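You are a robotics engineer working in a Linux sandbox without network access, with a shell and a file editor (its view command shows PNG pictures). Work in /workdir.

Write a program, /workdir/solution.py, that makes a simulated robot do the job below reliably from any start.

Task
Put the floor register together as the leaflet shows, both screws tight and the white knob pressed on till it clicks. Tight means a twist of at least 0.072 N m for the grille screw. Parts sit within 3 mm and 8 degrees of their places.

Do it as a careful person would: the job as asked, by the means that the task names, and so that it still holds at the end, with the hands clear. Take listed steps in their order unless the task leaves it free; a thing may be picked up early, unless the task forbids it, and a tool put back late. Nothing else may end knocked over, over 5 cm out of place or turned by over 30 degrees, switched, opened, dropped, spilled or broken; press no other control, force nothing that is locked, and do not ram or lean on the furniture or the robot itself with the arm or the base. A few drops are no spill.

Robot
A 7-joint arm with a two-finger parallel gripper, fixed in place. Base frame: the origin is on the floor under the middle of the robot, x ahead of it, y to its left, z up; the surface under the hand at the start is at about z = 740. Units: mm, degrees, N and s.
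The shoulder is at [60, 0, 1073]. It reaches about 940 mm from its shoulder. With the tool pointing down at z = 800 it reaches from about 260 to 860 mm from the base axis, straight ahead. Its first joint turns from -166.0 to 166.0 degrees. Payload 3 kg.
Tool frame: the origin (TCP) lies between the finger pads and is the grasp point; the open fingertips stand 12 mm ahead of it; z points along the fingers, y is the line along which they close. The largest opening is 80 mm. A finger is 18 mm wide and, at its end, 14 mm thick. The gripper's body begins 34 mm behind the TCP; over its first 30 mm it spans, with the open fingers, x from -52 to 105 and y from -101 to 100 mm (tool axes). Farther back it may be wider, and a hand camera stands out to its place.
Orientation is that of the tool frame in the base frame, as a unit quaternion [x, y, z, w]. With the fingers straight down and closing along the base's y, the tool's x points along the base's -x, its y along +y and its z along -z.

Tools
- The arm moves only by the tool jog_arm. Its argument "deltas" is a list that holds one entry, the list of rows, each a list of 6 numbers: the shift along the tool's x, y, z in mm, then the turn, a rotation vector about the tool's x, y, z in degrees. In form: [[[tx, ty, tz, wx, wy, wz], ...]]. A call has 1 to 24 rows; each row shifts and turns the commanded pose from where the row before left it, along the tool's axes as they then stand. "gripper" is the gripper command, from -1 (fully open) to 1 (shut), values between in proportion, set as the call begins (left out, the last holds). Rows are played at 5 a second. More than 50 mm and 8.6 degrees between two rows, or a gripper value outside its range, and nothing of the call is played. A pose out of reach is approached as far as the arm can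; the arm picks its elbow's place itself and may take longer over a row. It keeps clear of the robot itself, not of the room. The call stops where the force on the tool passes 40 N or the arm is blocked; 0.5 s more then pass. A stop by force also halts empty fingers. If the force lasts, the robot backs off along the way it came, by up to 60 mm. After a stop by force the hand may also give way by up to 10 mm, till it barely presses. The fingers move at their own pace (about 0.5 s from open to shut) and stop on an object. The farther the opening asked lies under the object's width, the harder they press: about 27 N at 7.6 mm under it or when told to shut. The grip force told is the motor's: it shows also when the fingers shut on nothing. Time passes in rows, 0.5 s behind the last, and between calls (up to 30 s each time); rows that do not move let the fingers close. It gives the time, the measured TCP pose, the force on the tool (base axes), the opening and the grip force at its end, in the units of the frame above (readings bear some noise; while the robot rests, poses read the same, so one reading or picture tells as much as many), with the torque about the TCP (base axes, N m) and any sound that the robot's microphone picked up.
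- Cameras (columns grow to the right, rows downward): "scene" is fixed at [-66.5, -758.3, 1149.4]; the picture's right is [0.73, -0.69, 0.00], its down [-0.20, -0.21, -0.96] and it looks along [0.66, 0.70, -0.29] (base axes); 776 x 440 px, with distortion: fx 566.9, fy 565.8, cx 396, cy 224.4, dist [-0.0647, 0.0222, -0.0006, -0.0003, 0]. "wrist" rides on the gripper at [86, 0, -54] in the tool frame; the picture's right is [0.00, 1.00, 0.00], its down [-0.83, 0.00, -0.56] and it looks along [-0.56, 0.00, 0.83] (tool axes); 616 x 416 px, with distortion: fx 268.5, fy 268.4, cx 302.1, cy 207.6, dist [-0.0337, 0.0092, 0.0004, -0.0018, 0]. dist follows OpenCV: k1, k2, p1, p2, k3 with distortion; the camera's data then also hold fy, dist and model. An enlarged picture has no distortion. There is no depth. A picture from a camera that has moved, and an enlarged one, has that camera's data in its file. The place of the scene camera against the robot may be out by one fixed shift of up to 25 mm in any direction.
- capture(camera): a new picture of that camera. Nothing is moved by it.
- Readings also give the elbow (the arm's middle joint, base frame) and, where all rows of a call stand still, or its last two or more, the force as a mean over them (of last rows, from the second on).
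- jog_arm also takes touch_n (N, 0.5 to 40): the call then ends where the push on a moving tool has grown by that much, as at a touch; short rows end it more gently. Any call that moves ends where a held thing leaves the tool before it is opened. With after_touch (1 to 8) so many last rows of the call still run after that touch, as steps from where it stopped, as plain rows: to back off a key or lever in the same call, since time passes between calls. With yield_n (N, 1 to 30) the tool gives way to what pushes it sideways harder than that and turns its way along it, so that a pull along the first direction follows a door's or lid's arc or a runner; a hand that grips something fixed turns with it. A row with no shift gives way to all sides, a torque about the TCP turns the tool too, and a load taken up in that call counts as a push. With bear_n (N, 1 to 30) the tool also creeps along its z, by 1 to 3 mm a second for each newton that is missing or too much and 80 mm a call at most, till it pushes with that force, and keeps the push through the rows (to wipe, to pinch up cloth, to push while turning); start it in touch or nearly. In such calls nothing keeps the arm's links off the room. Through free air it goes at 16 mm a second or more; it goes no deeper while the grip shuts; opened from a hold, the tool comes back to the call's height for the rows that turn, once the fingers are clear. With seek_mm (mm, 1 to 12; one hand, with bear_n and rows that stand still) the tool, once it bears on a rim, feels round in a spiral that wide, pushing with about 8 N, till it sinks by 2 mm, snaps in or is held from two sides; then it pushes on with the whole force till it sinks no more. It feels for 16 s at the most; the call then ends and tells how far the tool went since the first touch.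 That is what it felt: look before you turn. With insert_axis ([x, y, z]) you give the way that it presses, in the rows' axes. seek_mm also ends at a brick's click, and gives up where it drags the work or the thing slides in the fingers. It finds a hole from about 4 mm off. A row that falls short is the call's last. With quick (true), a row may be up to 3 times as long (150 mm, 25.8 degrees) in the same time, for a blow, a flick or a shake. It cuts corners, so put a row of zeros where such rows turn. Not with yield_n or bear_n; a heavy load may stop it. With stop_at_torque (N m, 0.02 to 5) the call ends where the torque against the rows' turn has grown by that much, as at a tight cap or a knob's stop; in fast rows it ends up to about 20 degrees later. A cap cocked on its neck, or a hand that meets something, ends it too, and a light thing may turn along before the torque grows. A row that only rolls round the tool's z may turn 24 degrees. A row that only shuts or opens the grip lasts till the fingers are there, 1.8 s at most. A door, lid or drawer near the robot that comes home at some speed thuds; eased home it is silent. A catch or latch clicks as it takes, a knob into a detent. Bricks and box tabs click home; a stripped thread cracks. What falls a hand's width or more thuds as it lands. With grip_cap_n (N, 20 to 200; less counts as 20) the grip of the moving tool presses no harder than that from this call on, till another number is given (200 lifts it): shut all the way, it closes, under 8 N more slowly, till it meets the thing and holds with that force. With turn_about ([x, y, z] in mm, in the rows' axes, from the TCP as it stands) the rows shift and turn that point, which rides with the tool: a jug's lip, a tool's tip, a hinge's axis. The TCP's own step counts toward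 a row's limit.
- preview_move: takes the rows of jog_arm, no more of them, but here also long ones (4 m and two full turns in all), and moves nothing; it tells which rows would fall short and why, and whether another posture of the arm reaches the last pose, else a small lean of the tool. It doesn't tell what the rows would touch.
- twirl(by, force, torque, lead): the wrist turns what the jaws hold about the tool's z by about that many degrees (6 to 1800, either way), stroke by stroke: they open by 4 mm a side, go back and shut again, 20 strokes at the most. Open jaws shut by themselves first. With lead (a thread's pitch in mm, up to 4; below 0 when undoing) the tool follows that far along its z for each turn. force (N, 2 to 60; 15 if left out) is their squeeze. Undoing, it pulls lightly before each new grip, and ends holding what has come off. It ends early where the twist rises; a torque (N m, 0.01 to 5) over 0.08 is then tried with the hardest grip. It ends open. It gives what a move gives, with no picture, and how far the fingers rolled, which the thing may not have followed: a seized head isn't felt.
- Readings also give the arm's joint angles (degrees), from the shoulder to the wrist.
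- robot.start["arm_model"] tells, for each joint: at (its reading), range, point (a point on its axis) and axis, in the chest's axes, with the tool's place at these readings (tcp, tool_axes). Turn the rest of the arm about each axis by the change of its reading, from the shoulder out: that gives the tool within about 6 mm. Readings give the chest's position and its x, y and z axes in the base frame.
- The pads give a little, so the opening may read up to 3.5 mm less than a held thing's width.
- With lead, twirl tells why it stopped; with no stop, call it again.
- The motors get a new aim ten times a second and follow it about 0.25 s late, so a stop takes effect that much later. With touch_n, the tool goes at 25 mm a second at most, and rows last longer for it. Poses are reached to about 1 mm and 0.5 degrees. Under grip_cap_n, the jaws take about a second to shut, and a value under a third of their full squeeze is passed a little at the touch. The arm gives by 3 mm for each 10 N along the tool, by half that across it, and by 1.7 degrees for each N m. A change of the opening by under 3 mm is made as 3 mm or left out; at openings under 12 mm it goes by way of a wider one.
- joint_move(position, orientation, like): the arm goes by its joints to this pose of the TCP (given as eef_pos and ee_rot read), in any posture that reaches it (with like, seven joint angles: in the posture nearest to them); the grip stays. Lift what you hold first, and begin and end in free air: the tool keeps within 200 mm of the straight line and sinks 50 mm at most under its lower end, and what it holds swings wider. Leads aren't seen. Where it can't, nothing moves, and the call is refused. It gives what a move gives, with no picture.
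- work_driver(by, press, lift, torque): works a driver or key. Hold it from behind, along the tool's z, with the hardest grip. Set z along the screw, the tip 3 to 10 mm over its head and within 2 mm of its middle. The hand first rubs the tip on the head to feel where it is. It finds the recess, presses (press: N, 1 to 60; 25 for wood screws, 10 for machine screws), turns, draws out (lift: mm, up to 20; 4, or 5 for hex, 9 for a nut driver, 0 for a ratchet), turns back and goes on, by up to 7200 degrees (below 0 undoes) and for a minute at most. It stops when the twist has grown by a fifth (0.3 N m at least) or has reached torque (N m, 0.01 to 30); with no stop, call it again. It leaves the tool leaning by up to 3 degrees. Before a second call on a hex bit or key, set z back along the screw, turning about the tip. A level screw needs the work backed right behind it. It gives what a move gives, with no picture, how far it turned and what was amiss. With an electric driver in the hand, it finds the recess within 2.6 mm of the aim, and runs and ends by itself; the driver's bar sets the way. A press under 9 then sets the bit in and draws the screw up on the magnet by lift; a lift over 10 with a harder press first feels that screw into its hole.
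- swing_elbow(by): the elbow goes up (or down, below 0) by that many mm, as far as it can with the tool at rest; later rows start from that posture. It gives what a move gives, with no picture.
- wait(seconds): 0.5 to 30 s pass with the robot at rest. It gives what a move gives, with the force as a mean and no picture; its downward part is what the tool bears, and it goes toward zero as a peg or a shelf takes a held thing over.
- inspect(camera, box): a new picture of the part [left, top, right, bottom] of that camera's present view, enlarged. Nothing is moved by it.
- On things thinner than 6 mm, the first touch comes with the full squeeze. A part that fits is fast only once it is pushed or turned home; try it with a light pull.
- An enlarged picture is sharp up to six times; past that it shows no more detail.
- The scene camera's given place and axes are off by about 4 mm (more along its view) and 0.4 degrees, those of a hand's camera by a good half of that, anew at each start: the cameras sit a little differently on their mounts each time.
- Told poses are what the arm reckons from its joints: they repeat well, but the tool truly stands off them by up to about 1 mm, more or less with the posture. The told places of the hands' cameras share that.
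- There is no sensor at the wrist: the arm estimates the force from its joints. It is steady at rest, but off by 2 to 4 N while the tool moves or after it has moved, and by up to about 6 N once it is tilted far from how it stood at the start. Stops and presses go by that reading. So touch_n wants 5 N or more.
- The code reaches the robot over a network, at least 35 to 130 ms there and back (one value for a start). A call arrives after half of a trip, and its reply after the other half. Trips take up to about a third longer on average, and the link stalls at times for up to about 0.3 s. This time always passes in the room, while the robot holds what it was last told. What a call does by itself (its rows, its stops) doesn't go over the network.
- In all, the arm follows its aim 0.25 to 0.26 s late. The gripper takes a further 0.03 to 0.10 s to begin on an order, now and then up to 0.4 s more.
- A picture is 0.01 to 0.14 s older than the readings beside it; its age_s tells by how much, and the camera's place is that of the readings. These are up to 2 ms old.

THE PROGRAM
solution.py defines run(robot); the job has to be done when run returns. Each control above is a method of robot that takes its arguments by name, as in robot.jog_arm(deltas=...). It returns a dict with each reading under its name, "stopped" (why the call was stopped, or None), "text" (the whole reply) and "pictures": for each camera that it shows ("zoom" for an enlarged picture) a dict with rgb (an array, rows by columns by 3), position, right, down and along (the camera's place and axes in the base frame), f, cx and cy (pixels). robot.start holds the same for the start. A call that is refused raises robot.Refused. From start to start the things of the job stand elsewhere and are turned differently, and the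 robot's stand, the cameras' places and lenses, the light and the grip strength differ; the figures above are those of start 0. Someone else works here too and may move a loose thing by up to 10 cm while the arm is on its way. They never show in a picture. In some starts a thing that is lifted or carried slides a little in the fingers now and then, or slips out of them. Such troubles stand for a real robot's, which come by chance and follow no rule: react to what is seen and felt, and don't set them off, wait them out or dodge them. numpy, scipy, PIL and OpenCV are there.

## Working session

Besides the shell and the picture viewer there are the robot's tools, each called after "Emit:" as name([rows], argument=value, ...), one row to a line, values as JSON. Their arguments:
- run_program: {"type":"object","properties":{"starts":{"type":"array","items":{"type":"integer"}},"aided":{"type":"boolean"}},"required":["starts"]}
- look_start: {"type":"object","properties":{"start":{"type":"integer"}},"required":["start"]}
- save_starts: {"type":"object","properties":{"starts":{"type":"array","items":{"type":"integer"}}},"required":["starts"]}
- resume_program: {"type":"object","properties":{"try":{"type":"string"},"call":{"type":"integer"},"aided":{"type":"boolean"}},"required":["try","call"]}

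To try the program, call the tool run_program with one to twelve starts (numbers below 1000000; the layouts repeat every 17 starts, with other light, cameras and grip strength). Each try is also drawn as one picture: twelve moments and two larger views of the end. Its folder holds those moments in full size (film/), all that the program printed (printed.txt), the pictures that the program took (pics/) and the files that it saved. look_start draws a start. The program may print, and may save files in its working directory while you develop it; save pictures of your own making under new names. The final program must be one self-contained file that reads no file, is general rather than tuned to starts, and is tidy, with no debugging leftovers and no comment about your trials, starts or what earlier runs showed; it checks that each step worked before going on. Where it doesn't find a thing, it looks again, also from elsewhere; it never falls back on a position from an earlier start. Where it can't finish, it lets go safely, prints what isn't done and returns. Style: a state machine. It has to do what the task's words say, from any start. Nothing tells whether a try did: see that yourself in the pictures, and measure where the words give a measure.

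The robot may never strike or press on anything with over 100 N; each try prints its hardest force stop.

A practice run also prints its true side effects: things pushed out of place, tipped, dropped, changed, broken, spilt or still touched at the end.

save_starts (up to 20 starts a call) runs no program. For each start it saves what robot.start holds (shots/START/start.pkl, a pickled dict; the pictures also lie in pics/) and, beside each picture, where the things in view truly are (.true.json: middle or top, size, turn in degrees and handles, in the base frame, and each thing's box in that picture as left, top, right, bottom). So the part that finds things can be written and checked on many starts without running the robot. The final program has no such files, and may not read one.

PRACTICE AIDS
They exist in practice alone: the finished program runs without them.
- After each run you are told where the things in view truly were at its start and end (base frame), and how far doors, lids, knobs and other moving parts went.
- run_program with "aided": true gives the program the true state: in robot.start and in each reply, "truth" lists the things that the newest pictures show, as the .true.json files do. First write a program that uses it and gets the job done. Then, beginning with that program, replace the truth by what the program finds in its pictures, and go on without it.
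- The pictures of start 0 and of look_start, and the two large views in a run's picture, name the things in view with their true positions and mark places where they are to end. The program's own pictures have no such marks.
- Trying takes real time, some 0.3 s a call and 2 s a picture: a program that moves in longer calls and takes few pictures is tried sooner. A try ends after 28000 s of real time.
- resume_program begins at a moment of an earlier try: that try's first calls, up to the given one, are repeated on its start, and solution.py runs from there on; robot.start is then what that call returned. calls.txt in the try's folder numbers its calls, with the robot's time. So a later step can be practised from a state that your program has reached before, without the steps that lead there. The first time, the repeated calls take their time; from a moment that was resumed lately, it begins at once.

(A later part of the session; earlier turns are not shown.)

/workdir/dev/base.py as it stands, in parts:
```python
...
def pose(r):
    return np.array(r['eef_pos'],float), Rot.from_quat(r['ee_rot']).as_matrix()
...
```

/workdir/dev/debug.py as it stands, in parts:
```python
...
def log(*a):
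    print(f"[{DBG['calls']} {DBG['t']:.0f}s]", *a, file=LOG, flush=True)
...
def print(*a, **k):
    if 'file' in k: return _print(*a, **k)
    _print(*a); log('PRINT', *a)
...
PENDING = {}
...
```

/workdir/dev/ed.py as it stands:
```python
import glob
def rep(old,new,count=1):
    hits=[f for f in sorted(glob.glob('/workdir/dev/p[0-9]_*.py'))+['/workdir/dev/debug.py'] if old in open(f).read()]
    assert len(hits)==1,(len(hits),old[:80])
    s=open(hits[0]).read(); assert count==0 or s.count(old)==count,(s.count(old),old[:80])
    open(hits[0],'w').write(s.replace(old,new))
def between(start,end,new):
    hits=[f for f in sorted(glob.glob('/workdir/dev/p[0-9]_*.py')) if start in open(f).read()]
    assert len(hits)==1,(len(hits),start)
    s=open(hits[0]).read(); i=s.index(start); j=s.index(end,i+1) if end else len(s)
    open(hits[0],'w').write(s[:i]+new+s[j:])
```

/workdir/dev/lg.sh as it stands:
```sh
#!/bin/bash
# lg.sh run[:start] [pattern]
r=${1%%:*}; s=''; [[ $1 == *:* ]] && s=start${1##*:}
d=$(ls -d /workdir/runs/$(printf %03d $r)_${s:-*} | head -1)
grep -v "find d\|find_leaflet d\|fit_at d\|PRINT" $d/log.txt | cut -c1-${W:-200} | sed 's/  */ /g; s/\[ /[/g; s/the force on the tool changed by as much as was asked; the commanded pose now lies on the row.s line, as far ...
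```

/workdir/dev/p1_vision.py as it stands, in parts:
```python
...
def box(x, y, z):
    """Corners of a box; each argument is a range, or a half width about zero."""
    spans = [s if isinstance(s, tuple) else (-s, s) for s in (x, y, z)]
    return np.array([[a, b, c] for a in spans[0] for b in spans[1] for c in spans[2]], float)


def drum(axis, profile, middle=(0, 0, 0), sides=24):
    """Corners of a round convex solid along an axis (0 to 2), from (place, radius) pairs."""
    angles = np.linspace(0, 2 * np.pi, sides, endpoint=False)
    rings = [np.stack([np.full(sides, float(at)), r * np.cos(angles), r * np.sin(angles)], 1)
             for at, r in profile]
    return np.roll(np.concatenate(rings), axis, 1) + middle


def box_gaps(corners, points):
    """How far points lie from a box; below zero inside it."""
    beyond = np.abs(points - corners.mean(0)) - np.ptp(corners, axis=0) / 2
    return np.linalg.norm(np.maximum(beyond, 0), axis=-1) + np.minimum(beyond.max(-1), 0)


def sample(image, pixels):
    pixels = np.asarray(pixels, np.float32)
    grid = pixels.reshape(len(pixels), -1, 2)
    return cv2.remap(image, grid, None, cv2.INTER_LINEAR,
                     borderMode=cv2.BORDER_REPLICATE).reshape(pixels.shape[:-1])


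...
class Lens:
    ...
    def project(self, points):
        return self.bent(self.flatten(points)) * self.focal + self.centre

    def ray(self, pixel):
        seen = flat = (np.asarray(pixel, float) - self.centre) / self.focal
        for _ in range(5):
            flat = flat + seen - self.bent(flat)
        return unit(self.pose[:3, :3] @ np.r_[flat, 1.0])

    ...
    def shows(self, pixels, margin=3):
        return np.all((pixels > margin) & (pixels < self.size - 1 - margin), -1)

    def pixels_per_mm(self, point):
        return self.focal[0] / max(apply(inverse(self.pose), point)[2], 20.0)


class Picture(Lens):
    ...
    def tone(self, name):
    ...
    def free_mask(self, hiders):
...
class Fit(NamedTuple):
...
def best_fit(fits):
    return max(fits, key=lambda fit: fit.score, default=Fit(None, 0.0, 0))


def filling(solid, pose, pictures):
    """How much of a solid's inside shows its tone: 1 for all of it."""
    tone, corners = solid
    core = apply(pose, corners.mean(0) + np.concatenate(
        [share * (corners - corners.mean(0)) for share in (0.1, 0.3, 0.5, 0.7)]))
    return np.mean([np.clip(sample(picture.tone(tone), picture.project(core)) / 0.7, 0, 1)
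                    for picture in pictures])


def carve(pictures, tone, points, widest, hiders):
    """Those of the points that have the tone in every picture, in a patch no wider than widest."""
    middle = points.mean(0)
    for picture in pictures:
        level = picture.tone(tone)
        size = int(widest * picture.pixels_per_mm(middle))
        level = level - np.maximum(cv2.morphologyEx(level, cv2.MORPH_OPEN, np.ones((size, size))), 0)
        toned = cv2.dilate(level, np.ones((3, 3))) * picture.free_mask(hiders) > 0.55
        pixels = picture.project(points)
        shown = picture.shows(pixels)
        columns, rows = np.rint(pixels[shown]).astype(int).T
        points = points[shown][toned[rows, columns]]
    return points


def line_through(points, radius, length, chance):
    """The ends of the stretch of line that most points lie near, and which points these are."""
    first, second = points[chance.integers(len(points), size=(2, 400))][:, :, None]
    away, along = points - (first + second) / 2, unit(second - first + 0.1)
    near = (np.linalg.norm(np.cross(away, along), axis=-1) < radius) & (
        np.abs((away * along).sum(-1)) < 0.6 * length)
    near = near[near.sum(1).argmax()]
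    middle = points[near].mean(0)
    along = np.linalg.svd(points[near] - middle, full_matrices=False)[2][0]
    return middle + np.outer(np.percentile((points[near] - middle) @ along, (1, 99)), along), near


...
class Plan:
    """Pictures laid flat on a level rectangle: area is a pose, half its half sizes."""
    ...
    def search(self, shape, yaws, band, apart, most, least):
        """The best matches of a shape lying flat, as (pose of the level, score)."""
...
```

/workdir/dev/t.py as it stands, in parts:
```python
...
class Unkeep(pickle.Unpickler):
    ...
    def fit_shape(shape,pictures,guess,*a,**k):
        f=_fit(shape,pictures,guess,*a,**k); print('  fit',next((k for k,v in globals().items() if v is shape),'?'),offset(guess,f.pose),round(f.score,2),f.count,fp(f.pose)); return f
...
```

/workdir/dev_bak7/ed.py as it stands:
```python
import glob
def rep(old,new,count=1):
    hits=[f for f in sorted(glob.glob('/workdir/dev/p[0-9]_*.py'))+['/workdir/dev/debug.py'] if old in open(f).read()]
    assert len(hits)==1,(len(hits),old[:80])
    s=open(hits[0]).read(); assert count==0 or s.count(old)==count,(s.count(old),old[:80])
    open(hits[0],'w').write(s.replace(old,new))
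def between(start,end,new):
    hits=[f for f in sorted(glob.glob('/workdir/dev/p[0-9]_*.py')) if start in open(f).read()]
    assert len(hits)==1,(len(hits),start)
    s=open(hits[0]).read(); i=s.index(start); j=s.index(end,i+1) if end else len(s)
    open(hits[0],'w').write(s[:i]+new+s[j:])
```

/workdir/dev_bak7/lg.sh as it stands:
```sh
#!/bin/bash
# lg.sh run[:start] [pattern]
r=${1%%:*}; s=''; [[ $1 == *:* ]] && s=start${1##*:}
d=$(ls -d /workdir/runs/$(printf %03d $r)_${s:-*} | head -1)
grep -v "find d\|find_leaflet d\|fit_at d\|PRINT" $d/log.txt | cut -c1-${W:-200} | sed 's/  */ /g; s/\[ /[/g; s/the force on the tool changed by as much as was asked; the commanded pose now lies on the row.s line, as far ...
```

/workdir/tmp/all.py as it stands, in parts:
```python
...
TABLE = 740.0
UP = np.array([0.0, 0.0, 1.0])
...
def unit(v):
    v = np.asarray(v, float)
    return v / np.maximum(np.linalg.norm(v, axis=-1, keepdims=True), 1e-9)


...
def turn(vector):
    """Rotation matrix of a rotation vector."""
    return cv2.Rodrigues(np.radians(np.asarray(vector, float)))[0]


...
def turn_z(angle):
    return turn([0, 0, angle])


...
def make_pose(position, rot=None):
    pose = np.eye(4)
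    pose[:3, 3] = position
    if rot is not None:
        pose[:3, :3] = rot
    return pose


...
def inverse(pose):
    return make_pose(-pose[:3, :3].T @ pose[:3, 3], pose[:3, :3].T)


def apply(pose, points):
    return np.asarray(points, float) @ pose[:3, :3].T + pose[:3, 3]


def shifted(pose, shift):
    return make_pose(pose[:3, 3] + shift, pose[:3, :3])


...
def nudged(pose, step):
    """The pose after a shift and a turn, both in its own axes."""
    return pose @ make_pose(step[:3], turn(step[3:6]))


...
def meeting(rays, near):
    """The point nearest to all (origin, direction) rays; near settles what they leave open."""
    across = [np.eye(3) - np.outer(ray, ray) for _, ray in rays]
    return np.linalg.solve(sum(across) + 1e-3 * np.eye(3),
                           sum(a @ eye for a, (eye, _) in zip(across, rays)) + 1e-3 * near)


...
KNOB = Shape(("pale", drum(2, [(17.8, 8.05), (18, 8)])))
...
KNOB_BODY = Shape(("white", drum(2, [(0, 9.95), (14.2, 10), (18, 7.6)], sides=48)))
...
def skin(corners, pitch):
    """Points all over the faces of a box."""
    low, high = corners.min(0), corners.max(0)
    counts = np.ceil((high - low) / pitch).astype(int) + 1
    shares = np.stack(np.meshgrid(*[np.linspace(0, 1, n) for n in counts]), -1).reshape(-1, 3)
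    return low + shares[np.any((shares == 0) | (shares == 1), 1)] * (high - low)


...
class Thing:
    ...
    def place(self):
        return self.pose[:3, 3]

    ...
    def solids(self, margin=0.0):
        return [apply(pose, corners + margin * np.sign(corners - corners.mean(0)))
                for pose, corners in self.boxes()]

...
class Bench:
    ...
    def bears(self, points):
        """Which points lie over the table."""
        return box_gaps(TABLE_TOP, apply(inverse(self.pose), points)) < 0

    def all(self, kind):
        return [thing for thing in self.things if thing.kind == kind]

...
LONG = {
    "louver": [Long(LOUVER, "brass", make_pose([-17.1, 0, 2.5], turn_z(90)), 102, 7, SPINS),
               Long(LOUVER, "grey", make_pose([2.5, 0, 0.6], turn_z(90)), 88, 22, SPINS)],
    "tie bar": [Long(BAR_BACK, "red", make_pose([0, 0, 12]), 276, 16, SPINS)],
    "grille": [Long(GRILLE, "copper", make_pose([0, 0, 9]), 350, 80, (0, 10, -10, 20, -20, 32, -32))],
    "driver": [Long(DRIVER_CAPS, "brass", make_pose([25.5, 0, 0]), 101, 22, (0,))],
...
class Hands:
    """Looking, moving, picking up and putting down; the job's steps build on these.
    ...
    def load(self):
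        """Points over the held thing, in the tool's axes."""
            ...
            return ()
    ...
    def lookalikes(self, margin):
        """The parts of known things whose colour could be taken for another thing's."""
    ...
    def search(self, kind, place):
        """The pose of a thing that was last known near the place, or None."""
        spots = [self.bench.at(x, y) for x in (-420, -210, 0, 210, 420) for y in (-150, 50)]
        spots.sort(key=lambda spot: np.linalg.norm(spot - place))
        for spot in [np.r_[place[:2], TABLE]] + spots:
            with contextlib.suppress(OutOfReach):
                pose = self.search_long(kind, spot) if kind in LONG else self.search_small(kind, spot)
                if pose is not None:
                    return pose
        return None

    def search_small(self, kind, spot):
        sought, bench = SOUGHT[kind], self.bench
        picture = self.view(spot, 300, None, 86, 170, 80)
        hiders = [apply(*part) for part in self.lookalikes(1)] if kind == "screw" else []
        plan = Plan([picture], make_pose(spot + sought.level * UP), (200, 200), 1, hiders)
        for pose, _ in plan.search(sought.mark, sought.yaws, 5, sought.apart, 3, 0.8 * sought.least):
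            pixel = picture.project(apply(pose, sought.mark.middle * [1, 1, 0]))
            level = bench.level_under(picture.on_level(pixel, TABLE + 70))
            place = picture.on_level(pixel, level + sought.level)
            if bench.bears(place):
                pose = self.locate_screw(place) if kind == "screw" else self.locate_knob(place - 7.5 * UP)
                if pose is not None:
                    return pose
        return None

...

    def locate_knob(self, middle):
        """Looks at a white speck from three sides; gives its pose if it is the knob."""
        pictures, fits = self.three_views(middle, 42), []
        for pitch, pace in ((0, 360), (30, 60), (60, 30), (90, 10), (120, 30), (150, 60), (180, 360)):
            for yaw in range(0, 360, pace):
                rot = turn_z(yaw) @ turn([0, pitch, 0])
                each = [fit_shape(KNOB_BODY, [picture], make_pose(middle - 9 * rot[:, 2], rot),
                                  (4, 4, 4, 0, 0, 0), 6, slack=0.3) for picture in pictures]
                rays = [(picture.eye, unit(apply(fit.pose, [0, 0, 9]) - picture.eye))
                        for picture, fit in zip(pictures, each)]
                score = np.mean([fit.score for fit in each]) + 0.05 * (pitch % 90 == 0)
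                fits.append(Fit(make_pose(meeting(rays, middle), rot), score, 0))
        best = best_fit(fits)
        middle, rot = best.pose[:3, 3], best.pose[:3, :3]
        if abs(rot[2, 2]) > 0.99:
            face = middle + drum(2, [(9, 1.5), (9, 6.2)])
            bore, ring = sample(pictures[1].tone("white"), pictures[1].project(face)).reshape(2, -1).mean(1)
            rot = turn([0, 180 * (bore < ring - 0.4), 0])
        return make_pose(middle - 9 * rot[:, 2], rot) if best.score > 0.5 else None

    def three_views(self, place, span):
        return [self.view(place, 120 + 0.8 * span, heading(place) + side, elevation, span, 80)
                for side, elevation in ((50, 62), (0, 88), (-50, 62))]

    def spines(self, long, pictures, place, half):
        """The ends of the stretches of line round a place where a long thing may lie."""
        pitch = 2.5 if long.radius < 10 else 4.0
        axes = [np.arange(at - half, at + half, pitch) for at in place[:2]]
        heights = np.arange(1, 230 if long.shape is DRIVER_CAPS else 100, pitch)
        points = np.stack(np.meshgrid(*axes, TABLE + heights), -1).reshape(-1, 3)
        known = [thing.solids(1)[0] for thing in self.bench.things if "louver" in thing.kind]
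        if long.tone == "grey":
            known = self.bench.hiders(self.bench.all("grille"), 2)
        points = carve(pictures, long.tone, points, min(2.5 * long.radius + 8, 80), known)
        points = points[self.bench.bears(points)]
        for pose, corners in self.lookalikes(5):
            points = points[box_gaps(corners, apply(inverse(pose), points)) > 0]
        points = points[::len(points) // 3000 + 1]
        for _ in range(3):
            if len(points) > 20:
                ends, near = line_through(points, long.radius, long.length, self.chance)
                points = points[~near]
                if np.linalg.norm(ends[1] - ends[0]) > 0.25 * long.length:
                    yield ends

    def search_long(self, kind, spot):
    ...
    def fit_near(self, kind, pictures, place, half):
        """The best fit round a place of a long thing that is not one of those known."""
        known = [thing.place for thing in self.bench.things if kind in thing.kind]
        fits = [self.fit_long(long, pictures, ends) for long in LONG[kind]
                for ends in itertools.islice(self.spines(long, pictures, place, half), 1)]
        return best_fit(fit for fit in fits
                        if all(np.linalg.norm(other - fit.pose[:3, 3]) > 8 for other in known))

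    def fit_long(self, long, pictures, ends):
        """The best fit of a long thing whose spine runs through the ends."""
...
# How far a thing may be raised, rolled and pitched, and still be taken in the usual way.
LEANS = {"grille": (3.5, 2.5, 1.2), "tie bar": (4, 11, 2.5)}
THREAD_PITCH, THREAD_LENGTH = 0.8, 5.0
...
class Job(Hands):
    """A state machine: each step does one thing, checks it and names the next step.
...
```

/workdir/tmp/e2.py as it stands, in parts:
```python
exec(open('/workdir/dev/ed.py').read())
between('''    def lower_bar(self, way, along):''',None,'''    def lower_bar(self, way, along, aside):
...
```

```bash
cd /workdir; cat > tmp/x.py <<'EOF'
exec(open('/workdir/dev/t.py').read())
K=pickle.load(open('/workdir/tmp/knobs.pkl','rb'))
def fit_by_view(shape,pictures,guess):
    each=[fit_shape(shape,[p],guess,(4,4,4,0,0,0),6,slack=0.3) for p in pictures]
    rays=[(p.eye,unit(apply(f.pose,shape.middle)-p.eye)) for p,f in zip(pictures,each)]
    m=meeting(rays,guess[:3,3]); miss=max(np.linalg.norm(np.cross(m-e,r)) for e,r in rays)
    return Fit(shifted(guess,m-apply(guess,shape.middle)),np.mean([f.score for f in each]),miss)
for s,c,bp,th,P,w,sc in K[int(sys.argv[1])::2]:
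    mid=meeting([(p.eye,p.ray(p.size/2)) for p in P],bp[:3,3]); B=inverse(bp)
    top=fit_by_view(KNOB,P,make_pose(mid-9*UP))
    fits=[]
    for pitch,pace in ((0,360),(45,60),(90,20),(135,60),(180,360)):
        for yaw in range(0,360,pace):
            rot=turn_z(yaw)@turn([0,pitch,0]); f=fit_by_view(KNOB_BODY,P,make_pose(mid-9*rot[:,2],rot)); fits.append(f._replace(score=f.score+.05*(pitch%90==0)))
    b=best_fit(fits); m=apply(b.pose,[0,0,9]); core=m+skin(box(5,5,5),2.5)
    imp=[np.mean([(sample(p.tone(t),p.project(core))>v).mean() for p in P]) for t,v in (('copper',.8),('brass',.8),('dark',.75))]
    print(s,c,sc,f'top {top.score:.2f} miss {top.count:.1f} z {top.pose[2,3]-740:.1f} | body {b.score:.2f} miss {b.count:.1f} mid {apply(B,m).round(1)} up {b.pose[2,2]:.1f} imp',np.round(imp,2),flush=True)
EOF
(python3 tmp/x.py 0 > tmp/o0 & python3 tmp/x.py 1 > tmp/o1; wait); cat tmp/o0 tmp/o1 | sort -n -k1,1 -k2,2
```

```text
154 957 0.34 top 0.24 miss 2.0 z 62.9 | body 0.34 miss 5.4 mid [ 92.6 -50.3  56.6] up 0.0 imp [0.73 0.01 0.01]
154 966 0.37 top 0.26 miss 4.7 z 57.2 | body 0.41 miss 2.4 mid [126.3 -57.2  66. ] up 0.0 imp [1. 0. 0.]
154 975 0.36 top 0.29 miss 5.0 z 51.6 | body 0.32 miss 4.1 mid [ 58.1 -54.3  74.6] up 0.0 imp [0.83 0.03 0.02]
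154 987 0.76 top 0.30 miss 0.5 z -2.1 | body 0.76 miss 0.3 mid [ 153.1 -123.1    9.7] up 0.0 imp [0. 0. 0.]
154 1018 0.81 top 0.94 miss 0.2 z -1.7 | body 0.82 miss 0.7 mid [ 280.4 -122.1    4.3] up -1.0 imp [0. 0. 0.]
156 632 0.46 top 0.18 miss 6.2 z 54.4 | body 0.43 miss 3.1 mid [140.5   2.6  67.9] up 0.0 imp [0.79 0.01 0.09]
156 641 0.42 top 0.24 miss 5.6 z 56.9 | body 0.42 miss 3.3 mid [ 94.8 -33.3  68.5] up 0.0 imp [0.4  0.03 0.2 ]
156 650 0.46 top 0.17 miss 5.1 z 56.4 | body 0.43 miss 2.8 mid [146.8 -34.1  77.8] up 0.0 imp [0.61 0.   0.35]
156 662 0.39 top 0.22 miss 2.5 z 52.5 | body 0.33 miss 4.3 mid [147.9  25.1  77.2] up 0.0 imp [0.68 0.   0.34]
156 671 0.4 top 0.25 miss 5.2 z 66.8 | body 0.38 miss 4.3 mid [96.7 27.5 66. ] up 1.0 imp [0.44 0.02 0.39]
156 680 0.51 top 0.67 miss 0.2 z -3.6 | body 0.50 miss 2.0 mid [205.3 -36.   17.5] up 1.0 imp [0. 0. 0.]
156 707 0.93 top 0.93 miss 0.4 z -1.7 | body 0.93 miss 0.4 mid [ 220.6 -121.9    7.8] up 1.0 imp [0. 0. 0.]
160 633 0.53 top 0.96 miss 0.4 z -0.8 | body 0.58 miss 0.6 mid [340.9 122.5   8.3] up 1.0 imp [0. 0. 0.]
160 660 0.83 top 0.92 miss 0.3 z -1.7 | body 0.83 miss 0.3 mid [440.8 -34.9   4.2] up -1.0 imp [0.   0.   0.01]
161 525 0.33 top 0.15 miss 4.5 z 60.9 | body 0.33 miss 3.8 mid [133.6  46.5  63.1] up 0.0 imp [0.6  0.   0.47]
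161 534 0.89 top 0.74 miss 0.2 z -1.7 | body 0.89 miss 0.1 mid [174.9 105.5   7.7] up 1.0 imp [0. 0. 0.]
161 563 0.94 top 0.95 miss 0.4 z -1.7 | body 0.94 miss 0.4 mid [ 219.1 -126.7    7.8] up 1.0 imp [0. 0. 0.]
187 861 0.4 top 0.15 miss 7.8 z 58.3 | body 0.39 miss 1.3 mid [-17.2 -48.2  68.2] up 0.0 imp [0.52 0.02 0.03]
187 870 0.33 top 0.19 miss 4.3 z 64.7 | body 0.33 miss 6.9 mid [ 42.5 -57.3  80.6] up 1.0 imp [0.89 0.02 0.02]
187 879 0.3 top 0.21 miss 2.1 z 56.5 | body 0.29 miss 4.4 mid [ 69.5 -57.   74.1] up 0.0 imp [0.94 0.   0.  ]
187 891 0.65 top 0.40 miss 1.0 z -0.9 | body 0.64 miss 0.2 mid [ -19.3 -111.7    9.5] up 0.0 imp [0.   0.   0.04]
187 919 0.64 top 0.32 miss 1.1 z -1.9 | body 0.64 miss 0.3 mid [ -44.6 -162.4    9.1] up 0.0 imp [0.   0.   0.02]
187 947 1.02 top 1.00 miss 0.2 z -0.4 | body 1.02 miss 0.3 mid [ -34.4 -148.    12.2] up 1.0 imp [0.   0.   0.09]
187 975 0.81 top 0.35 miss 1.1 z -0.4 | body 0.81 miss 0.4 mid [ -54.9 -164.8    8.7] up 0.0 imp [0.   0.   0.01]
187 1002 0.94 top 0.79 miss 0.8 z -1.4 | body 0.94 miss 0.5 mid [ -56.6 -175.7    4.6] up -1.0 imp [0. 0. 0.]
187 1027 0.93 top 0.78 miss 0.6 z -1.5 | body 0.93 miss 0.3 mid [ -54.8 -169.6    8.2] up 1.0 imp [0. 0. 0.]
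188 627 0.8 top 0.30 miss 0.7 z -2.9 | body 0.56 miss 1.3 mid [301.4 181.1   7.5] up 0.0 imp [0. 0. 0.]
188 653 0.97 top 0.71 miss 0.8 z -2.0 | body 0.97 miss 0.2 mid [278.3  98.    4.1] up -1.0 imp [0. 0. 0.]
188 680 0.95 top 0.74 miss 0.8 z -1.4 | body 0.95 miss 0.2 mid [275.2  99.8   8.2] up 1.0 imp [0. 0. 0.]
191 742 0.41 top 0.25 miss 1.8 z 58.9 | body 0.42 miss 3.0 mid [ 50.8 -47.6  52.8] up 0.0 imp [0.67 0.03 0.02]
191 751 0.35 top 0.20 miss 6.0 z 59.4 | body 0.34 miss 1.0 mid [ 79.5 -55.7  67.6] up 0.0 imp [0.98 0.   0.01]
191 760 0.44 top 0.20 miss 2.2 z 57.7 | body 0.47 miss 3.6 mid [-15.9 -48.1  66.1] up 0.0 imp [0.51 0.05 0.  ]
191 772 0.07 top 0.02 miss 1.5 z -9.1 | body 0.07 miss 2.0 mid [ -14.7 -171.7   -0.6] up 0.0 imp [0. 0. 0.]
191 784 0.69 top 0.25 miss 4.0 z 42.9 | body 0.65 miss 1.3 mid [-16.7  23.   66.4] up 0.0 imp [0.08 0.11 0.41]
191 809 0.54 top 0.22 miss 4.9 z 68.6 | body 0.53 miss 3.4 mid [-87.3  19.8  69.7] up 0.0 imp [0.46 0.03 0.26]
191 834 0.54 top 0.26 miss 3.5 z 44.4 | body 0.54 miss 2.5 mid [-55.7  13.5  66.3] up 0.0 imp [0.31 0.03 0.14]
191 858 0.53 top 0.22 miss 3.0 z 57.5 | body 0.54 miss 4.5 mid [12.9 12.8 66.6] up 0.0 imp [0.38 0.11 0.07]
191 879 0.63 top 0.26 miss 4.3 z 43.6 | body 0.62 miss 2.9 mid [-17.1  17.2  71.9] up 0.0 imp [0.06 0.05 0.31]
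191 900 0.49 top 0.26 miss 6.3 z 68.4 | body 0.47 miss 0.8 mid [87.5 18.7 70.6] up 0.0 imp [0.44 0.07 0.26]
191 909 0.55 top 0.25 miss 5.3 z 69.2 | body 0.54 miss 1.9 mid [-85.3  22.8  75.7] up 0.0 imp [0.48 0.03 0.31]
191 932 0.59 top 0.25 miss 3.5 z 44.6 | body 0.48 miss 1.5 mid [-55.   14.2  64.8] up 0.0 imp [0.34 0.07 0.13]
191 954 0.56 top 0.21 miss 4.5 z 47.9 | body 0.49 miss 3.0 mid [-50.6  13.3  67.5] up 0.0 imp [0.32 0.07 0.14]
191 977 0.58 top 0.28 miss 4.2 z 46.9 | body 0.56 miss 6.5 mid [14.9 13.2 66.3] up 0.0 imp [0.31 0.07 0.1 ]
195 737 0.47 top 0.18 miss 2.0 z 51.7 | body 0.47 miss 1.3 mid [142.2  34.3  58.9] up 0.0 imp [0.56 0.   0.55]
195 746 0.95 top 0.73 miss 0.3 z -1.5 | body 0.95 miss 0.2 mid [173.9 104.3   4.6] up -1.0 imp [0. 0. 0.]
195 771 0.46 top 0.22 miss 4.1 z 71.8 | body 0.44 miss 3.3 mid [ 94.1 -29.1  72. ] up 0.0 imp [0.48 0.03 0.22]
195 780 0.38 top 0.14 miss 3.0 z 66.1 | body 0.38 miss 2.1 mid [148.6 -29.6  78.8] up 0.0 imp [0.74 0.   0.24]
195 789 0.46 top 0.19 miss 6.6 z 54.8 | body 0.48 miss 0.8 mid [142.    4.   60.7] up 0.0 imp [0.8  0.   0.13]
195 801 0.47 top 0.12 miss 2.9 z 64.5 | body 0.43 miss 6.2 mid [147.7  23.   79. ] up 0.0 imp [0.66 0.   0.3 ]
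195 810 0.45 top 0.24 miss 5.2 z 66.0 | body 0.41 miss 4.1 mid [96.1 26.4 64.1] up 0.0 imp [0.39 0.01 0.35]
195 819 0.54 top 0.18 miss 6.2 z 61.6 | body 0.56 miss 2.1 mid [126.1  25.7  75.7] up 0.0 imp [0.45 0.02 0.46]
195 841 0.58 top 0.28 miss 4.5 z 56.3 | body 0.55 miss 1.8 mid [60.6 13.2 69.5] up 0.0 imp [0.47 0.09 0.2 ]
195 865 0.46 top 0.19 miss 3.8 z 63.9 | body 0.41 miss 4.2 mid [-35.4  10.1  67.8] up 0.0 imp [0.6  0.09 0.11]
195 874 0.48 top 0.21 miss 1.8 z 60.3 | body 0.51 miss 4.8 mid [90.1 10.3 65.9] up 0.0 imp [0.25 0.13 0.2 ]
195 883 0.52 top 0.28 miss 1.4 z 56.5 | body 0.46 miss 3.0 mid [53.1 12.4 67.2] up 0.0 imp [0.28 0.05 0.13]
195 905 0.49 top 0.18 miss 4.0 z 65.7 | body 0.49 miss 2.6 mid [83.3  7.4 61.4] up 0.0 imp [0.45 0.11 0.12]
195 914 0.51 top 0.29 miss 1.7 z 57.0 | body 0.49 miss 1.4 mid [50.7 11.6 70.7] up 0.0 imp [0.32 0.12 0.15]
195 937 0.52 top 0.30 miss 1.9 z 56.6 | body 0.55 miss 1.7 mid [50.9 11.4 72.4] up 0.0 imp [0.29 0.07 0.16]
195 959 0.5 top 0.26 miss 1.7 z 57.2 | body 0.49 miss 4.8 mid [52.2 10.1 67.7] up 0.0 imp [0.23 0.11 0.1 ]
195 981 0.47 top 0.19 miss 3.8 z 64.4 | body 0.39 miss 4.5 mid [-35.7   7.3  70.1] up 0.0 imp [0.61 0.07 0.1 ]
195 990 0.48 top 0.23 miss 1.6 z 60.8 | body 0.51 miss 5.2 mid [84.9  9.4 70.2] up 0.0 imp [0.36 0.14 0.19]
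195 999 0.49 top 0.25 miss 1.5 z 56.1 | body 0.44 miss 3.0 mid [53.  12.2 66.7] up 0.0 imp [0.28 0.07 0.12]
195 1011 0.51 top 0.24 miss 6.3 z 62.0 | body 0.49 miss 1.9 mid [85.9 23.3 75.2] up 0.0 imp [0.5  0.05 0.3 ]
195 1035 0.49 top 0.24 miss 4.6 z 63.8 | body 0.43 miss 2.1 mid [-33.5  11.9  75.1] up 0.0 imp [0.43 0.06 0.17]
195 1044 0.42 top 0.20 miss 2.0 z 62.3 | body 0.39 miss 0.9 mid [89.3 13.  69.2] up 0.0 imp [0.38 0.15 0.22]
195 1053 0.54 top 0.22 miss 1.9 z 57.1 | body 0.43 miss 3.2 mid [54.  12.7 68.1] up 0.0 imp [0.31 0.05 0.1 ]
196 694 0.66 top 0.26 miss 1.7 z 0.4 | body 0.62 miss 0.7 mid [446.8 -41.5   9.2] up 0.0 imp [0. 0. 0.]
196 722 1.0 top 0.94 miss 0.3 z -2.3 | body 1.00 miss 0.3 mid [434.7 -34.9   7.3] up 1.0 imp [0. 0. 0.]
```

```bash
cd /workdir; cat > tmp/e.py <<'EOF'
exec(open('/workdir/dev/ed.py').read())
between('''    def locate_knob(self, middle):''','''    def three_views''','''    def locate_knob(self, middle):
        """Looks at a white speck from three sides; gives its pose if it is the knob."""
        pictures = self.three_views(middle, 42)
        best = fit_by_sight_lines(KNOB, pictures, make_pose(middle - 9 * UP))
        if best.score > 0.55:
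            face = apply(best.pose, drum(2, [(18, 1.5), (18, 6.2)]))
            bore, ring = sample(pictures[1].tone("white"), pictures[1].project(face)).reshape(2, -1).mean(1)
            pose = nudged(best.pose, [0, 0, 18, 180, 0, 0]) if bore < ring - 0.4 else best.pose
        else:
            fits = []
            for pitch, pace in ((0, 360), (30, 60), (60, 30), (90, 10), (120, 30), (150, 60)):
                for yaw in range(0, 360, pace):
                    rot = turn_z(yaw) @ turn([0, pitch, 0])
                    fit = fit_by_sight_lines(KNOB_BODY, pictures, make_pose(middle - 9 * rot[:, 2], rot))
                    fits.append(fit._replace(score=fit.score + 0.05 * (pitch % 90 == 0)))
            best = best_fit(fits)
            pose = best.pose
        core = apply(pose, skin(box(5, 5, (4, 14)), 2.5))
        foreign = [np.mean(np.max([sample(picture.tone(tone), picture.project(core))
                                   for tone in ("copper", "brass", "dark")], 0) > 0.78) for picture in pictures]
        return pose if best.score > 0.45 and np.median(foreign) < 0.22 else None

''')
rep('''def filling(solid''','''def fit_by_sight_lines(shape, pictures, guess):
    """Shifts a small shape to where the lines of sight meet along which each picture shows it."""
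    fits = [fit_shape(shape, [picture], guess, (4, 4, 4, 0, 0, 0), 6, slack=0.3) for picture in pictures]
    rays = [(picture.eye, unit(apply(fit.pose, shape.middle) - picture.eye))
            for picture, fit in zip(pictures, fits)]
    middle = apply(guess, shape.middle)
    return Fit(shifted(guess, meeting(rays, middle) - middle), np.mean([fit.score for fit in fits]),
               sum(fit.count for fit in fits))


def filling(solid''')
rep('''        spots.sort(key=lambda spot: np.linalg.norm(spot - place))
        for spot in [np.r_[place[:2], TABLE]] + spots:
''','''        spots += [apply(grille.pose, [0, 0, 11]) for grille in self.bench.all("grille") if kind not in LONG]
        spots.sort(key=lambda spot: np.linalg.norm(spot - place))
        for spot in [np.r_[place[:2], TABLE]] + spots:
''')
rep('''        hiders = [apply(*part) for part in self.lookalikes(1)] if kind == "screw" else []
''','''        hiders = [apply(*part) for part in self.lookalikes(1)] if kind == "screw" else [
            solid for grille in bench.all("grille") for solid in grille.solids(2) if spot[2] < TABLE + 20]
''')
rep('''"tie bar": (4, 11, 2.5)}''','''"tie bar": (4, 11, 2.5), "knob": (5, 8, 5)}''')
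EOF
python3 tmp/e.py; grep -n "locate_knob\|KNOB_BODY" dev/debug.py; cat > tmp/x.py <<'EOF'
exec(open('/workdir/dev/t.py').read())
K=pickle.load(open('/workdir/tmp/knobs.pkl','rb'))
job=Job.__new__(Job)
for s,c,bp,th,P,w,sc in K[int(sys.argv[1])::2]:
    mid=meeting([(p.eye,p.ray(p.size/2)) for p in P],bp[:3,3]); B=inverse(bp)
    job.three_views=lambda *a:P
    q=job.locate_knob(mid)
    if q is not None or mid[2]<780: print(s,c,sc,None if q is None else ((B@q)[:3,3].round(1),(B@q)[:3,2]),flush=True)
EOF
(python3 tmp/x.py 0 > tmp/o0 & python3 tmp/x.py 1 > tmp/o1; wait); cat tmp/o0 tmp/o1 | sort -n -k1,1 -k2,2
```

```text
68:    if who == 'locate_knob' and PENDING: hit = [(f._replace(pose=nudged(f.pose, [0, 0, -9, 0, 0, 0])), KNOB_BODY, [v[2][0] for v in list(PENDING.values())[:3]], f.pose, ())]
71:QUIET = ('<genexpr>', 'fit_at', 'locate_knob')
154 987 0.76 (array([ 145.3, -118.6,    9.7]), array([ 0.87, -0.5 ,  0.  ]))
154 1018 0.81 (array([ 280.3, -122.3,   -1.6]), array([0., 0., 1.]))
156 680 0.51 (array([207. , -37.2,  -3.5]), array([0., 0., 1.]))
156 707 0.93 (array([ 220.7, -121.9,   -1.7]), array([0., 0., 1.]))
160 633 0.53 (array([340.8, 122.3,  -0.8]), array([0., 0., 1.]))
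160 660 0.83 (array([440.9, -34.9,  -1.6]), array([0., 0., 1.]))
161 534 0.89 (array([174.9, 105.5,  -1.7]), array([0., 0., 1.]))
161 563 0.94 (array([ 219.1, -126.6,   -1.6]), array([0., 0., 1.]))
187 891 0.65 (array([ -21. , -120.7,    9.7]), array([0.17, 0.99, 0.  ]))
187 919 0.64 (array([ -50.4, -169.3,    9.1]), array([0.64, 0.77, 0.  ]))
187 947 1.02 (array([ -34.4, -148. ,   17.7]), array([ 0.,  0., -1.]))
187 975 0.81 (array([ -62.7, -169.3,    8.7]), array([0.87, 0.5 , 0.  ]))
187 1002 0.94 (array([ -56.3, -175.5,   -1.4]), array([0., 0., 1.]))
187 1027 0.93 (array([ -54.5, -169.4,   -1.4]), array([0., 0., 1.]))
188 627 0.8 (array([299.6, 188.2,   9.3]), array([ 0.18, -0.98,  0.  ]))
188 653 0.97 (array([278. ,  98.2,  -1.9]), array([0., 0., 1.]))
188 680 0.95 (array([274.8,  99.9,  -1.3]), array([0., 0., 1.]))
191 772 0.07 None
195 746 0.95 (array([173.8, 104.4,  -1.3]), array([0., 0., 1.]))
196 694 0.66 (array([454.6, -47.5,   9.6]), array([-0.77,  0.64,  0.  ]))
196 722 1.0 (array([434.7, -34.9,  -2.3]), array([0., 0., 1.]))
```

```bash
cd /workdir; cat dev/debug.py
```

```text
# ======== dev only
import io, os, pickle, base64, time, sys, traceback
np.set_printoptions(precision=2, suppress=True, linewidth=200)
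DBG = dict(n=0, calls=0, t=0, truth={}, pics=0)
INJECT = {}; WILD = 0
INJ = dict(held=None, left=None, rng=np.random.default_rng())
def inject(f, kw):
    job = DBG.get('job'); held = job and job.held
    if not held or not INJECT: return None
    if held is not INJ['held']:
        p, most, far = INJECT.get(held.kind, (0, 0, 0))
        INJ.update(held=held, left=INJ['rng'].uniform(15, far) if most > 0 and INJ['rng'].random() < p else None)
    if INJ['left'] is None or 'touch_n' in kw or 'gripper' in kw: return None
    rows = kw['deltas'][0]; run = np.cumsum(np.linalg.norm(np.array(rows)[:, :3], axis=1))
    if run[-1] < INJ['left']: INJ['left'] -= run[-1]; return None
    f(deltas=[rows[:int(np.argmax(run >= INJ['left'])) + 1]]); INJ['left'] = None
    g = INJ['rng']
    if g.random() < WILD:
        r = f(deltas=[[[0] * 6] * 2]); R = Rotation.from_quat(r['ee_rot']).as_matrix(); w = g.uniform(-1, 1, 3) * [45, 40, 0]
        f(deltas=[[[*(R.T @ UP * g.uniform(25, 40)), 0, 0, 0]] * 2 + [[0, 0, 0, *(w / 8)]] * 8]); DBG['calls'] += 2; log('WILD', w)
    p, most, far = INJECT[held.kind]; INJECT[held.kind] = (p, most - 1, far)
    f(deltas=[[[0] * 6] * 3], gripper=1 - (job.arm.width + 14) / 40); r = f(deltas=[[[0] * 6] * 3], gripper=1.0); DBG['calls'] += 2
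    return dict(r, stopped='the held thing left the tool (injected)')
class Spy:
    def __init__(s, r): s.r = r; s.start = r.start; s.Refused = r.Refused
    def __getattr__(s, name):
        f = getattr(s.r, name)
        def call(**kw):
            r = (inject(f, kw) if name == 'jog_arm' else None) or f(**kw); DBG['calls'] += 1; DBG['t'] = r.get('time_s', DBG['t'])
            if name in ('capture', 'inspect'): DBG['pics'] += 1
            if r.get('truth'): DBG['truth'] = r['truth']
            if r.get('stopped') or r.get('heard') or name in ('twirl', 'work_driver'):
                log('   ', name, {k: v for k, v in kw.items() if k != 'deltas'}, '->', r.get('stopped'), r.get('heard') or '', np.array(r['eef_pos']), 'F', np.array(r['ft_force']), 'w', r['grip_width'], r['text'].split('time_s')[0][:400] + ' ... ' + ' | '.join(l for l in r['text'].split('\n')[1:] if l.split(':')[0] not in ('eef_pos', 'ee_rot', 'ft_force', 'grip_width', 'elbow', 'chest position', 'chest axes')) if name != 'jog_arm' else '')
            return r
        return call
LOG = open('log.txt', 'w')
def log(*a):
    print(f"[{DBG['calls']} {DBG['t']:.0f}s]", *a, file=LOG, flush=True)
_print = print
def print(*a, **k):
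    if 'file' in k: return _print(*a, **k)
    _print(*a); log('PRINT', *a)
_fit = fit_shape
PENDING = {}
def report_fit(who, f, shape, pictures, guess, hiders):
    name = next((k for k, v in globals().items() if v is shape), '?')
    DBG['n'] += 1
    log(f"  fit#{DBG['n']} {name} {who} d", offset(guess, f.pose), f'score {f.score:.2f} n {f.count} at', f.pose[:3, 3], f'{yaw_of(f.pose):.1f}')
    if who not in ('find', 'find_leaflet', '<listcomp>'):
        ims = []
        for p in pictures:
            im = np.clip(np.exp(p.logs) - 6, 0, 255); im = (255 * (im / 255) ** 0.7).astype(np.uint8)[:, :, ::-1].copy()
            for tone, pts, px, n in shape.outline(p, f.pose, list(hiders)):
                for q in px: im[int(round(q[1])), int(round(q[0]))] = (0, 255, 0)
            ims.append(cv2.resize(im[::-1, ::-1], (616, 416)) if abs(im.shape[0] - 416) > 3 else np.pad(im[::-1, ::-1], ((0, 4), (0, 4), (0, 0)))[:416, :616])
        cv2.imwrite(f"fit{DBG['n']:03d}_{name}.jpg", np.hstack(ims), [1, 92])
def fit_shape(shape, pictures, guess, spread, reach, hiders=(), slack=0.4):
    f = _fit(shape, pictures, guess, spread, reach, hiders, slack); who = sys._getframe(1).f_code.co_name
    if who in QUIET: PENDING[id(f)] = (f, shape, pictures, guess, hiders)
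    else: report_fit(who, f, shape, pictures, guess, hiders)
    return f
_best = best_fit
def best_fit(fits):
    fits = list(fits); f = _best(fits)
    who = sys._getframe(1).f_code.co_name; hit = [v for v in PENDING.values() if v[0].pose is f.pose]
    if who == 'locate_knob' and PENDING: hit = [(f._replace(pose=nudged(f.pose, [0, 0, -9, 0, 0, 0])), KNOB_BODY, [v[2][0] for v in list(PENDING.values())[:3]], f.pose, ())]
    if hit: report_fit(who + str([round(float(g), 2) for g in sorted([g.score for g in fits], reverse=True)[:5]]), *hit[0])
    PENDING.clear(); return f
QUIET = ('<genexpr>', 'fit_at', 'locate_knob')
_settle = Arm.settle
def settle(s, goal, *a, **k):
    c = DBG['calls']; _settle(s, goal, *a, **k); log('   settle', DBG['calls'] - c, 'miss', offset(s.pose, goal), 'aim', offset(s.pose, s.aim)[:3], 'j', np.array(s.reply['joint angles']).round())
Arm.settle = settle
_feel = Arm.feel
def feel(s, shift, *a, **k):
    r = _feel(s, shift, *a, **k); log('   feel', np.array(shift), r, 'h', round(s.height, 2), 'aim', offset(s.pose, s.aim)[:3], 'F', s.reply['ft_force']); return r
Arm.feel = feel
_grip = Arm.grip
def grip(s, w):
    r = _grip(s, w); log('   grip', w, '->', r, s.reply['finger_force']); return r
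Arm.grip = grip
_check = Hands.check_hold
def check_hold(s, *a, **k):
    _check(s, *a, **k); log('   held', s.held.kind, s.held.pose[:3, 3], 'x', s.held.pose[:3, 0] * 57.3, 'y', s.held.pose[:3, 1] * 57.3)
Hands.check_hold = check_hold
_loc = Job.locate_screw
def locate_screw(s, place):
    r = _loc(s, place); log('   locate', apply(inverse(s.bench.pose), place), '->', None if r is None else (apply(inverse(s.bench.pose), r[:3, 3]), r[:3, 0])); return r
Job.locate_screw = locate_screw
_search = Hands.search
def search(s, kind, place):
    r = _search(s, kind, place); B = inverse(s.bench.pose)
    log('SEARCH', kind, apply(B, place), '->', None if r is None else (apply(B, r[:3, 3]), 'x', (B @ r)[:3, 0], 'z', (B @ r)[:3, 2]),
        [(apply(B, t.get('centre', t.get('top'))), t.get('yaw')) for t in DBG['truth'] if kind in t['name'] and np.linalg.norm((np.array(t.get('centre', t.get('top'))) - (place if r is None else r[:3, 3]))[:2]) < 120]); return r
Hands.search = search
_survey = Hands.survey
def survey(s):
    _survey(s); log('SURVEY', [(t.kind, *apply(inverse(s.bench.pose), t.place)[:2].round().astype(int).tolist(), round(wrap(yaw_of(t.pose) - yaw_of(s.bench.pose)))) for t in s.bench.things[2:]])
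Hands.survey = survey
class Keep(pickle.Pickler):
    def persistent_id(s, o): return (id(o), o.kind, o.pose.tolist()) if isinstance(o, Thing) else None
class Unkeep(pickle.Unpickler):
    def persistent_load(s, p): return vars(s).setdefault('things', {}).setdefault(p[0], Thing(p[1], np.array(p[2])))
def snapshot(job, name):
    cam = {k: v for k, v in vars(job.camera).items() if k not in ('robot', 'arm')}
    cam['shot'] = {k: (v if k != 'rgb' else v.shape) for k, v in cam['shot'].items()}
    st = {k: v for k, v in vars(job).items() if k not in ('robot', 'arm', 'camera', 'bench')}
    bench = job.bench and (job.bench.pose, job.bench.things)
    with open(f"state{DBG['calls']}.pkl", 'wb') as f:
        Keep(f).dump(dict(step=name, cam=cam, st=st, bench=bench, aim=job.arm.aim, shoulder=job.arm.shoulder, calls=DBG['calls'], new=1))
def wrap_step(name):
    f = getattr(Job, name)
    def step(job):
        log('STEP', name); DBG['step'] = name; DBG['job'] = job; snapshot(job, name)
        try: return f(job)
        except Trouble as e: log('TROUBLE', name, e); raise
    step.__name__ = name; setattr(Job, name, step)
for _n in STEP_NAMES:
    if hasattr(Job, _n): wrap_step(_n)
_run = run
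def restore(robot, S):
    job = Job.__new__(Job); job.robot = robot
    job.arm = Arm.__new__(Arm); job.arm.robot = robot; job.arm.sounds = []; job.arm.caution = 1.0; job.arm.take(robot.start); job.arm.aim = S['aim']; job.arm.shoulder = S['shoulder']; job.arm.wrist_range = (-209, 119)
    job.camera = Camera.__new__(Camera); vars(job.camera).update(S['cam'], robot=robot, arm=job.arm); job.camera.shot['rgb'] = np.zeros(job.camera.shot['rgb'], np.uint8)
    vars(job).update(FRESH); vars(job).update(S['st'])
    job.bench = Bench(S['bench'][0]); job.bench.things = S['bench'][1]
    DBG['calls'] = S['calls']
    return job
def run(robot):
    robot = Spy(robot); t0 = time.time()
    try:
        if RESUME:
            S = Unkeep(io.BytesIO(base64.b64decode(RESUME))).load(); job = restore(robot, S)
            if 'experiment' in globals(): experiment(job)
            else: job.work(getattr(job, S['step'])); print('undone', job.undone())
        else: _run(robot)
    except Exception:
        log(traceback.format_exc()); _print(traceback.format_exc()[-900:])
    _print(f"calls {DBG['calls']} pics {DBG['pics']} sim {DBG['t']:.0f}s real {time.time() - t0:.0f}s cpu {time.process_time():.0f}s")
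_take = Camera.take
TAKES = []
def take(s, *a, **k):
    p = _take(s, *a, **k)
    TAKES.append(dict(call=DBG['calls'], pose=p.pose, tint=p.tint, hiders=p.hiders, hand=s.arm.pose, width=s.arm.width, mount=s.mount, who=sys._getframe(1).f_code.co_name, step=DBG.get('step')))
    pickle.dump(TAKES, open('takes.pkl', 'wb')); return p
Camera.take = take
```

```bash
cd /workdir; cat > tmp/e.py <<'EOF'
exec(open('/workdir/dev/ed.py').read())
rep('''    if who == 'locate_knob' and PENDING: hit = [(f._replace(pose=nudged(f.pose, [0, 0, -9, 0, 0, 0])), KNOB_BODY, [v[2][0] for v in list(PENDING.values())[:3]], f.pose, ())]
''','''    if who == 'locate_knob' and PENDING: hit = [(f, KNOB_BODY, [v[2][0] for v in list(PENDING.values())[:3]], f.pose, ())]
''')
rep('''QUIET = ('<genexpr>', 'fit_at', 'locate_knob')''','''QUIET = ('<genexpr>', 'fit_at', 'locate_knob', 'fit_by_sight_lines')
_lk = Hands.locate_knob
def locate_knob(s, place):
    r = _lk(s, place); B = inverse(s.bench.pose); log('   locate_knob', apply(B, place), '->', None if r is None else (apply(B, r[:3, 3]), (B @ r)[:3, 2])); return r
Hands.locate_knob = locate_knob''')
rep('''        hiders = [apply(*part) for part in self.lookalikes(1)] if kind == "screw" else [
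            solid for grille in bench.all("grille") for solid in grille.solids(2) if spot[2] < TABLE + 20]
        plan = Plan([picture], make_pose(spot + sought.level * UP), (200, 200), 1, hiders)
        for pose, _ in plan.search(sought.mark, sought.yaws, 5, sought.apart, 3, 0.8 * sought.least):
''','''        on_grille = spot[2] > TABLE + 5
        if kind == "screw":
            hiders = [apply(*part) for part in self.lookalikes(1)]
        else:
            hiders = [grille.solids(2)[0] for grille in bench.all("grille") if not on_grille]
        plan = Plan([picture], make_pose(spot + sought.level * UP), (200, 200), 1, hiders)
        for pose, _ in plan.search(sought.mark, sought.yaws, 5, sought.apart, 6 if on_grille else 3,
                                   0.8 * sought.least):
''')
between('''def carve(pictures''','''def line_through''','''def votes_for(pictures, tone, points, widest, hiders):
    """For each point: how many pictures show the tone there, in a patch no wider than widest."""
    middle, votes = points.mean(0), np.zeros(len(points), int)
    for index, picture in enumerate(pictures):
        level = picture.tone(tone)
        size = int(widest * picture.pixels_per_mm(middle))
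        level = level - np.maximum(cv2.morphologyEx(level, cv2.MORPH_OPEN, np.ones((size, size))), 0)
        toned = cv2.dilate(level, np.ones((3, 3))) * picture.free_mask(hiders) > 0.55
        running = np.flatnonzero(votes >= index - 1)
        pixels = picture.project(points[running])
        shown = picture.shows(pixels)
        columns, rows = np.rint(pixels[shown]).astype(int).T
        votes[running[shown]] += toned[rows, columns]
    return votes


''')
rep('''        points = carve(pictures, long.tone, points, min(2.5 * long.radius + 8, 80), known)
        points = points[self.bench.bears(points)]
        for pose, corners in self.lookalikes(5):
            points = points[box_gaps(corners, apply(inverse(pose), points)) > 0]
        points = points[::len(points) // 3000 + 1]
        for _ in range(3):
            if len(points) > 20:
                ends, near = line_through(points, long.radius, long.length, self.chance)
                points = points[~near]
                if np.linalg.norm(ends[1] - ends[0]) > 0.25 * long.length:
                    yield ends
''','''        votes = votes_for(pictures, long.tone, points, min(2.5 * long.radius + 8, 80), known)
        # A thin rod may be hidden or dull in one of the pictures.
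        for least in (3, 2) if long.radius < 10 else (3,):
            lines = list(self.lines_in(long, points[votes >= least]))
            if lines:
                break
        return lines

    def lines_in(self, long, points):
        points = points[self.bench.bears(points)]
        for pose, corners in self.lookalikes(5):
            points = points[box_gaps(corners, apply(inverse(pose), points)) > 0]
        points = points[::len(points) // 3000 + 1]
        for _ in range(3):
            if len(points) > 20:
                ends, near = line_through(points, long.radius, long.length, self.chance)
                points = points[~near]
                if np.linalg.norm(ends[1] - ends[0]) > 0.25 * long.length:
                    yield ends
''')
rep('''        known = [thing.place for thing in self.bench.things if kind in thing.kind]
        fits = [self.fit_long(long, pictures, ends) for long in LONG[kind]
                for ends in itertools.islice(self.spines(long, pictures, place, half), 1)]
        return best_fit(fit for fit in fits
                        if all(np.linalg.norm(other - fit.pose[:3, 3]) > 8 for other in known))
''','''        marks = [np.zeros(3), LONG[kind][0].spine[:3, 3]]
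        known = [apply(thing.pose, marks) for thing in self.bench.things if kind in thing.kind]
        fits = [self.fit_long(long, pictures, ends) for long in LONG[kind]
                for ends in self.spines(long, pictures, place, half)[:1]]
        return best_fit(fit for fit in fits if all(
            np.linalg.norm(other - apply(fit.pose, marks), axis=1).min() > 8 for other in known))
''')
EOF
python3 tmp/e.py; python3 dev/lint.py | grep -v "unused local\|undefined log"; W=170 dev/lg.sh 52:192 "TROUBLE\|SEARCH\|louver_seated" | head -30
```

```text
used once: []
unknown attrs: {'TONES'}
long lines 8 of 2618
[43 74s] fit#34 LOUVER louver_seated d [0.6 0.61 0. 0. 0. -0.18] score 0.75 n 322 at [645.54 274.76 752. ] -90.3
[67 112s] fit#38 LOUVER louver_seated d [1.08 0.53 0. 0. 0. -0.17] score 0.78 n 323 at [645.38 232.27 752. ] -90.3
[92 150s] fit#42 LOUVER louver_seated d [1.05 0.38 0. 0. 0. -0.25] score 0.79 n 322 at [645.15 190.3 752. ] -90.4
[119 192s] fit#46 LOUVER louver_seated d [0.99 -0.29 0. 0. 0. -0.15] score 0.79 n 324 at [644.4 148.37 752. ] -90.3
[142 228s] fit#50 LOUVER louver_seated d [0.5 0.83 0. 0. 0. -0.26] score 0.81 n 322 at [645.44 106.85 752. ] -90.4
[164 265s] fit#54 LOUVER louver_seated d [0.85 0.22 0. 0. 0. -0.02] score 0.80 n 311 at [644.74 64.51 752. ] -90.1
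[164 265s] TROUBLE take_louver no louver lies handy
[186 302s] SEARCH louver [-286.64 146.17 0. ] -> (array([-286.69, 146.93, -1.41]), 'x', array([-0.76, 0.65, -0.04]), 'z', array([-0.03, 0.03, 1. ])) []
[220 368s] SEARCH louver [-274.7 10.16 -2.94] -> (array([-274.65, 10.44, -0.52]), 'x', array([0.71, 0.7 , -0.04]), 'z', array([0.03, 0.03, 1. ])) []
[224 382s] TROUBLE take_louver the louver is not where it was
[244 414s] SEARCH louver [-274.65 10.44 -0.52] -> (array([-274.63, 10.4 , -0.75]), 'x', array([0.71, 0.7 , -0.02]), 'z', array([0.01, 0.02, 1. ])) []
[267 458s] fit#67 LOUVER louver_seated d [1.27 0.04 0. 0. 0. -0.06] score 0.31 n 326 at [644.49 22.08 752. ] -90.2
[267 458s] TROUBLE seat_louver the louver is not seen in its notches
[426 736s] SEARCH louver [126.73 -0.03 10.08] -> None []
[426 736s] TROUBLE find_stray the louver is nowhere in sight
[452 777s] TROUBLE take_louver no louver in sight
[602 1040s] SEARCH louver [-0. 0. 0.] -> None []
[602 1040s] TROUBLE find_stray the louver is nowhere in sight
[628 1081s] TROUBLE take_louver no louver in sight
[795 1378s] SEARCH louver [-0. 0. 0.] -> None []
[795 1378s] TROUBLE find_stray the louver is nowhere in sight
[821 1418s] TROUBLE take_louver no louver in sight
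[978 1703s] SEARCH louver [-0. 0. 0.] -> None []
[978 1703s] TROUBLE find_stray the louver is nowhere in sight
[1004 1744s] TROUBLE take_louver no louver in sight
[1023 1778s] SEARCH louver [-0. 0. 0.] -> (array([91.71, 0.56, 9.92]), 'x', array([-0.99, -0. , 0.1 ]), 'z', array([0.1 , -0. , 0.99])) []
[1058 1844s] SEARCH louver [275.23 -122.66 0.39] -> (array([275.05, -116.41, -0.08]), 'x', array([0. , -1. , -0.03]), 'z', array([-0. , -0.03, 1. ])) []
[1068 1865s] TROUBLE seat_louver the arm stopped: stopped in row 4: the held thing left the tool; the commanded pose is now the measured one
```

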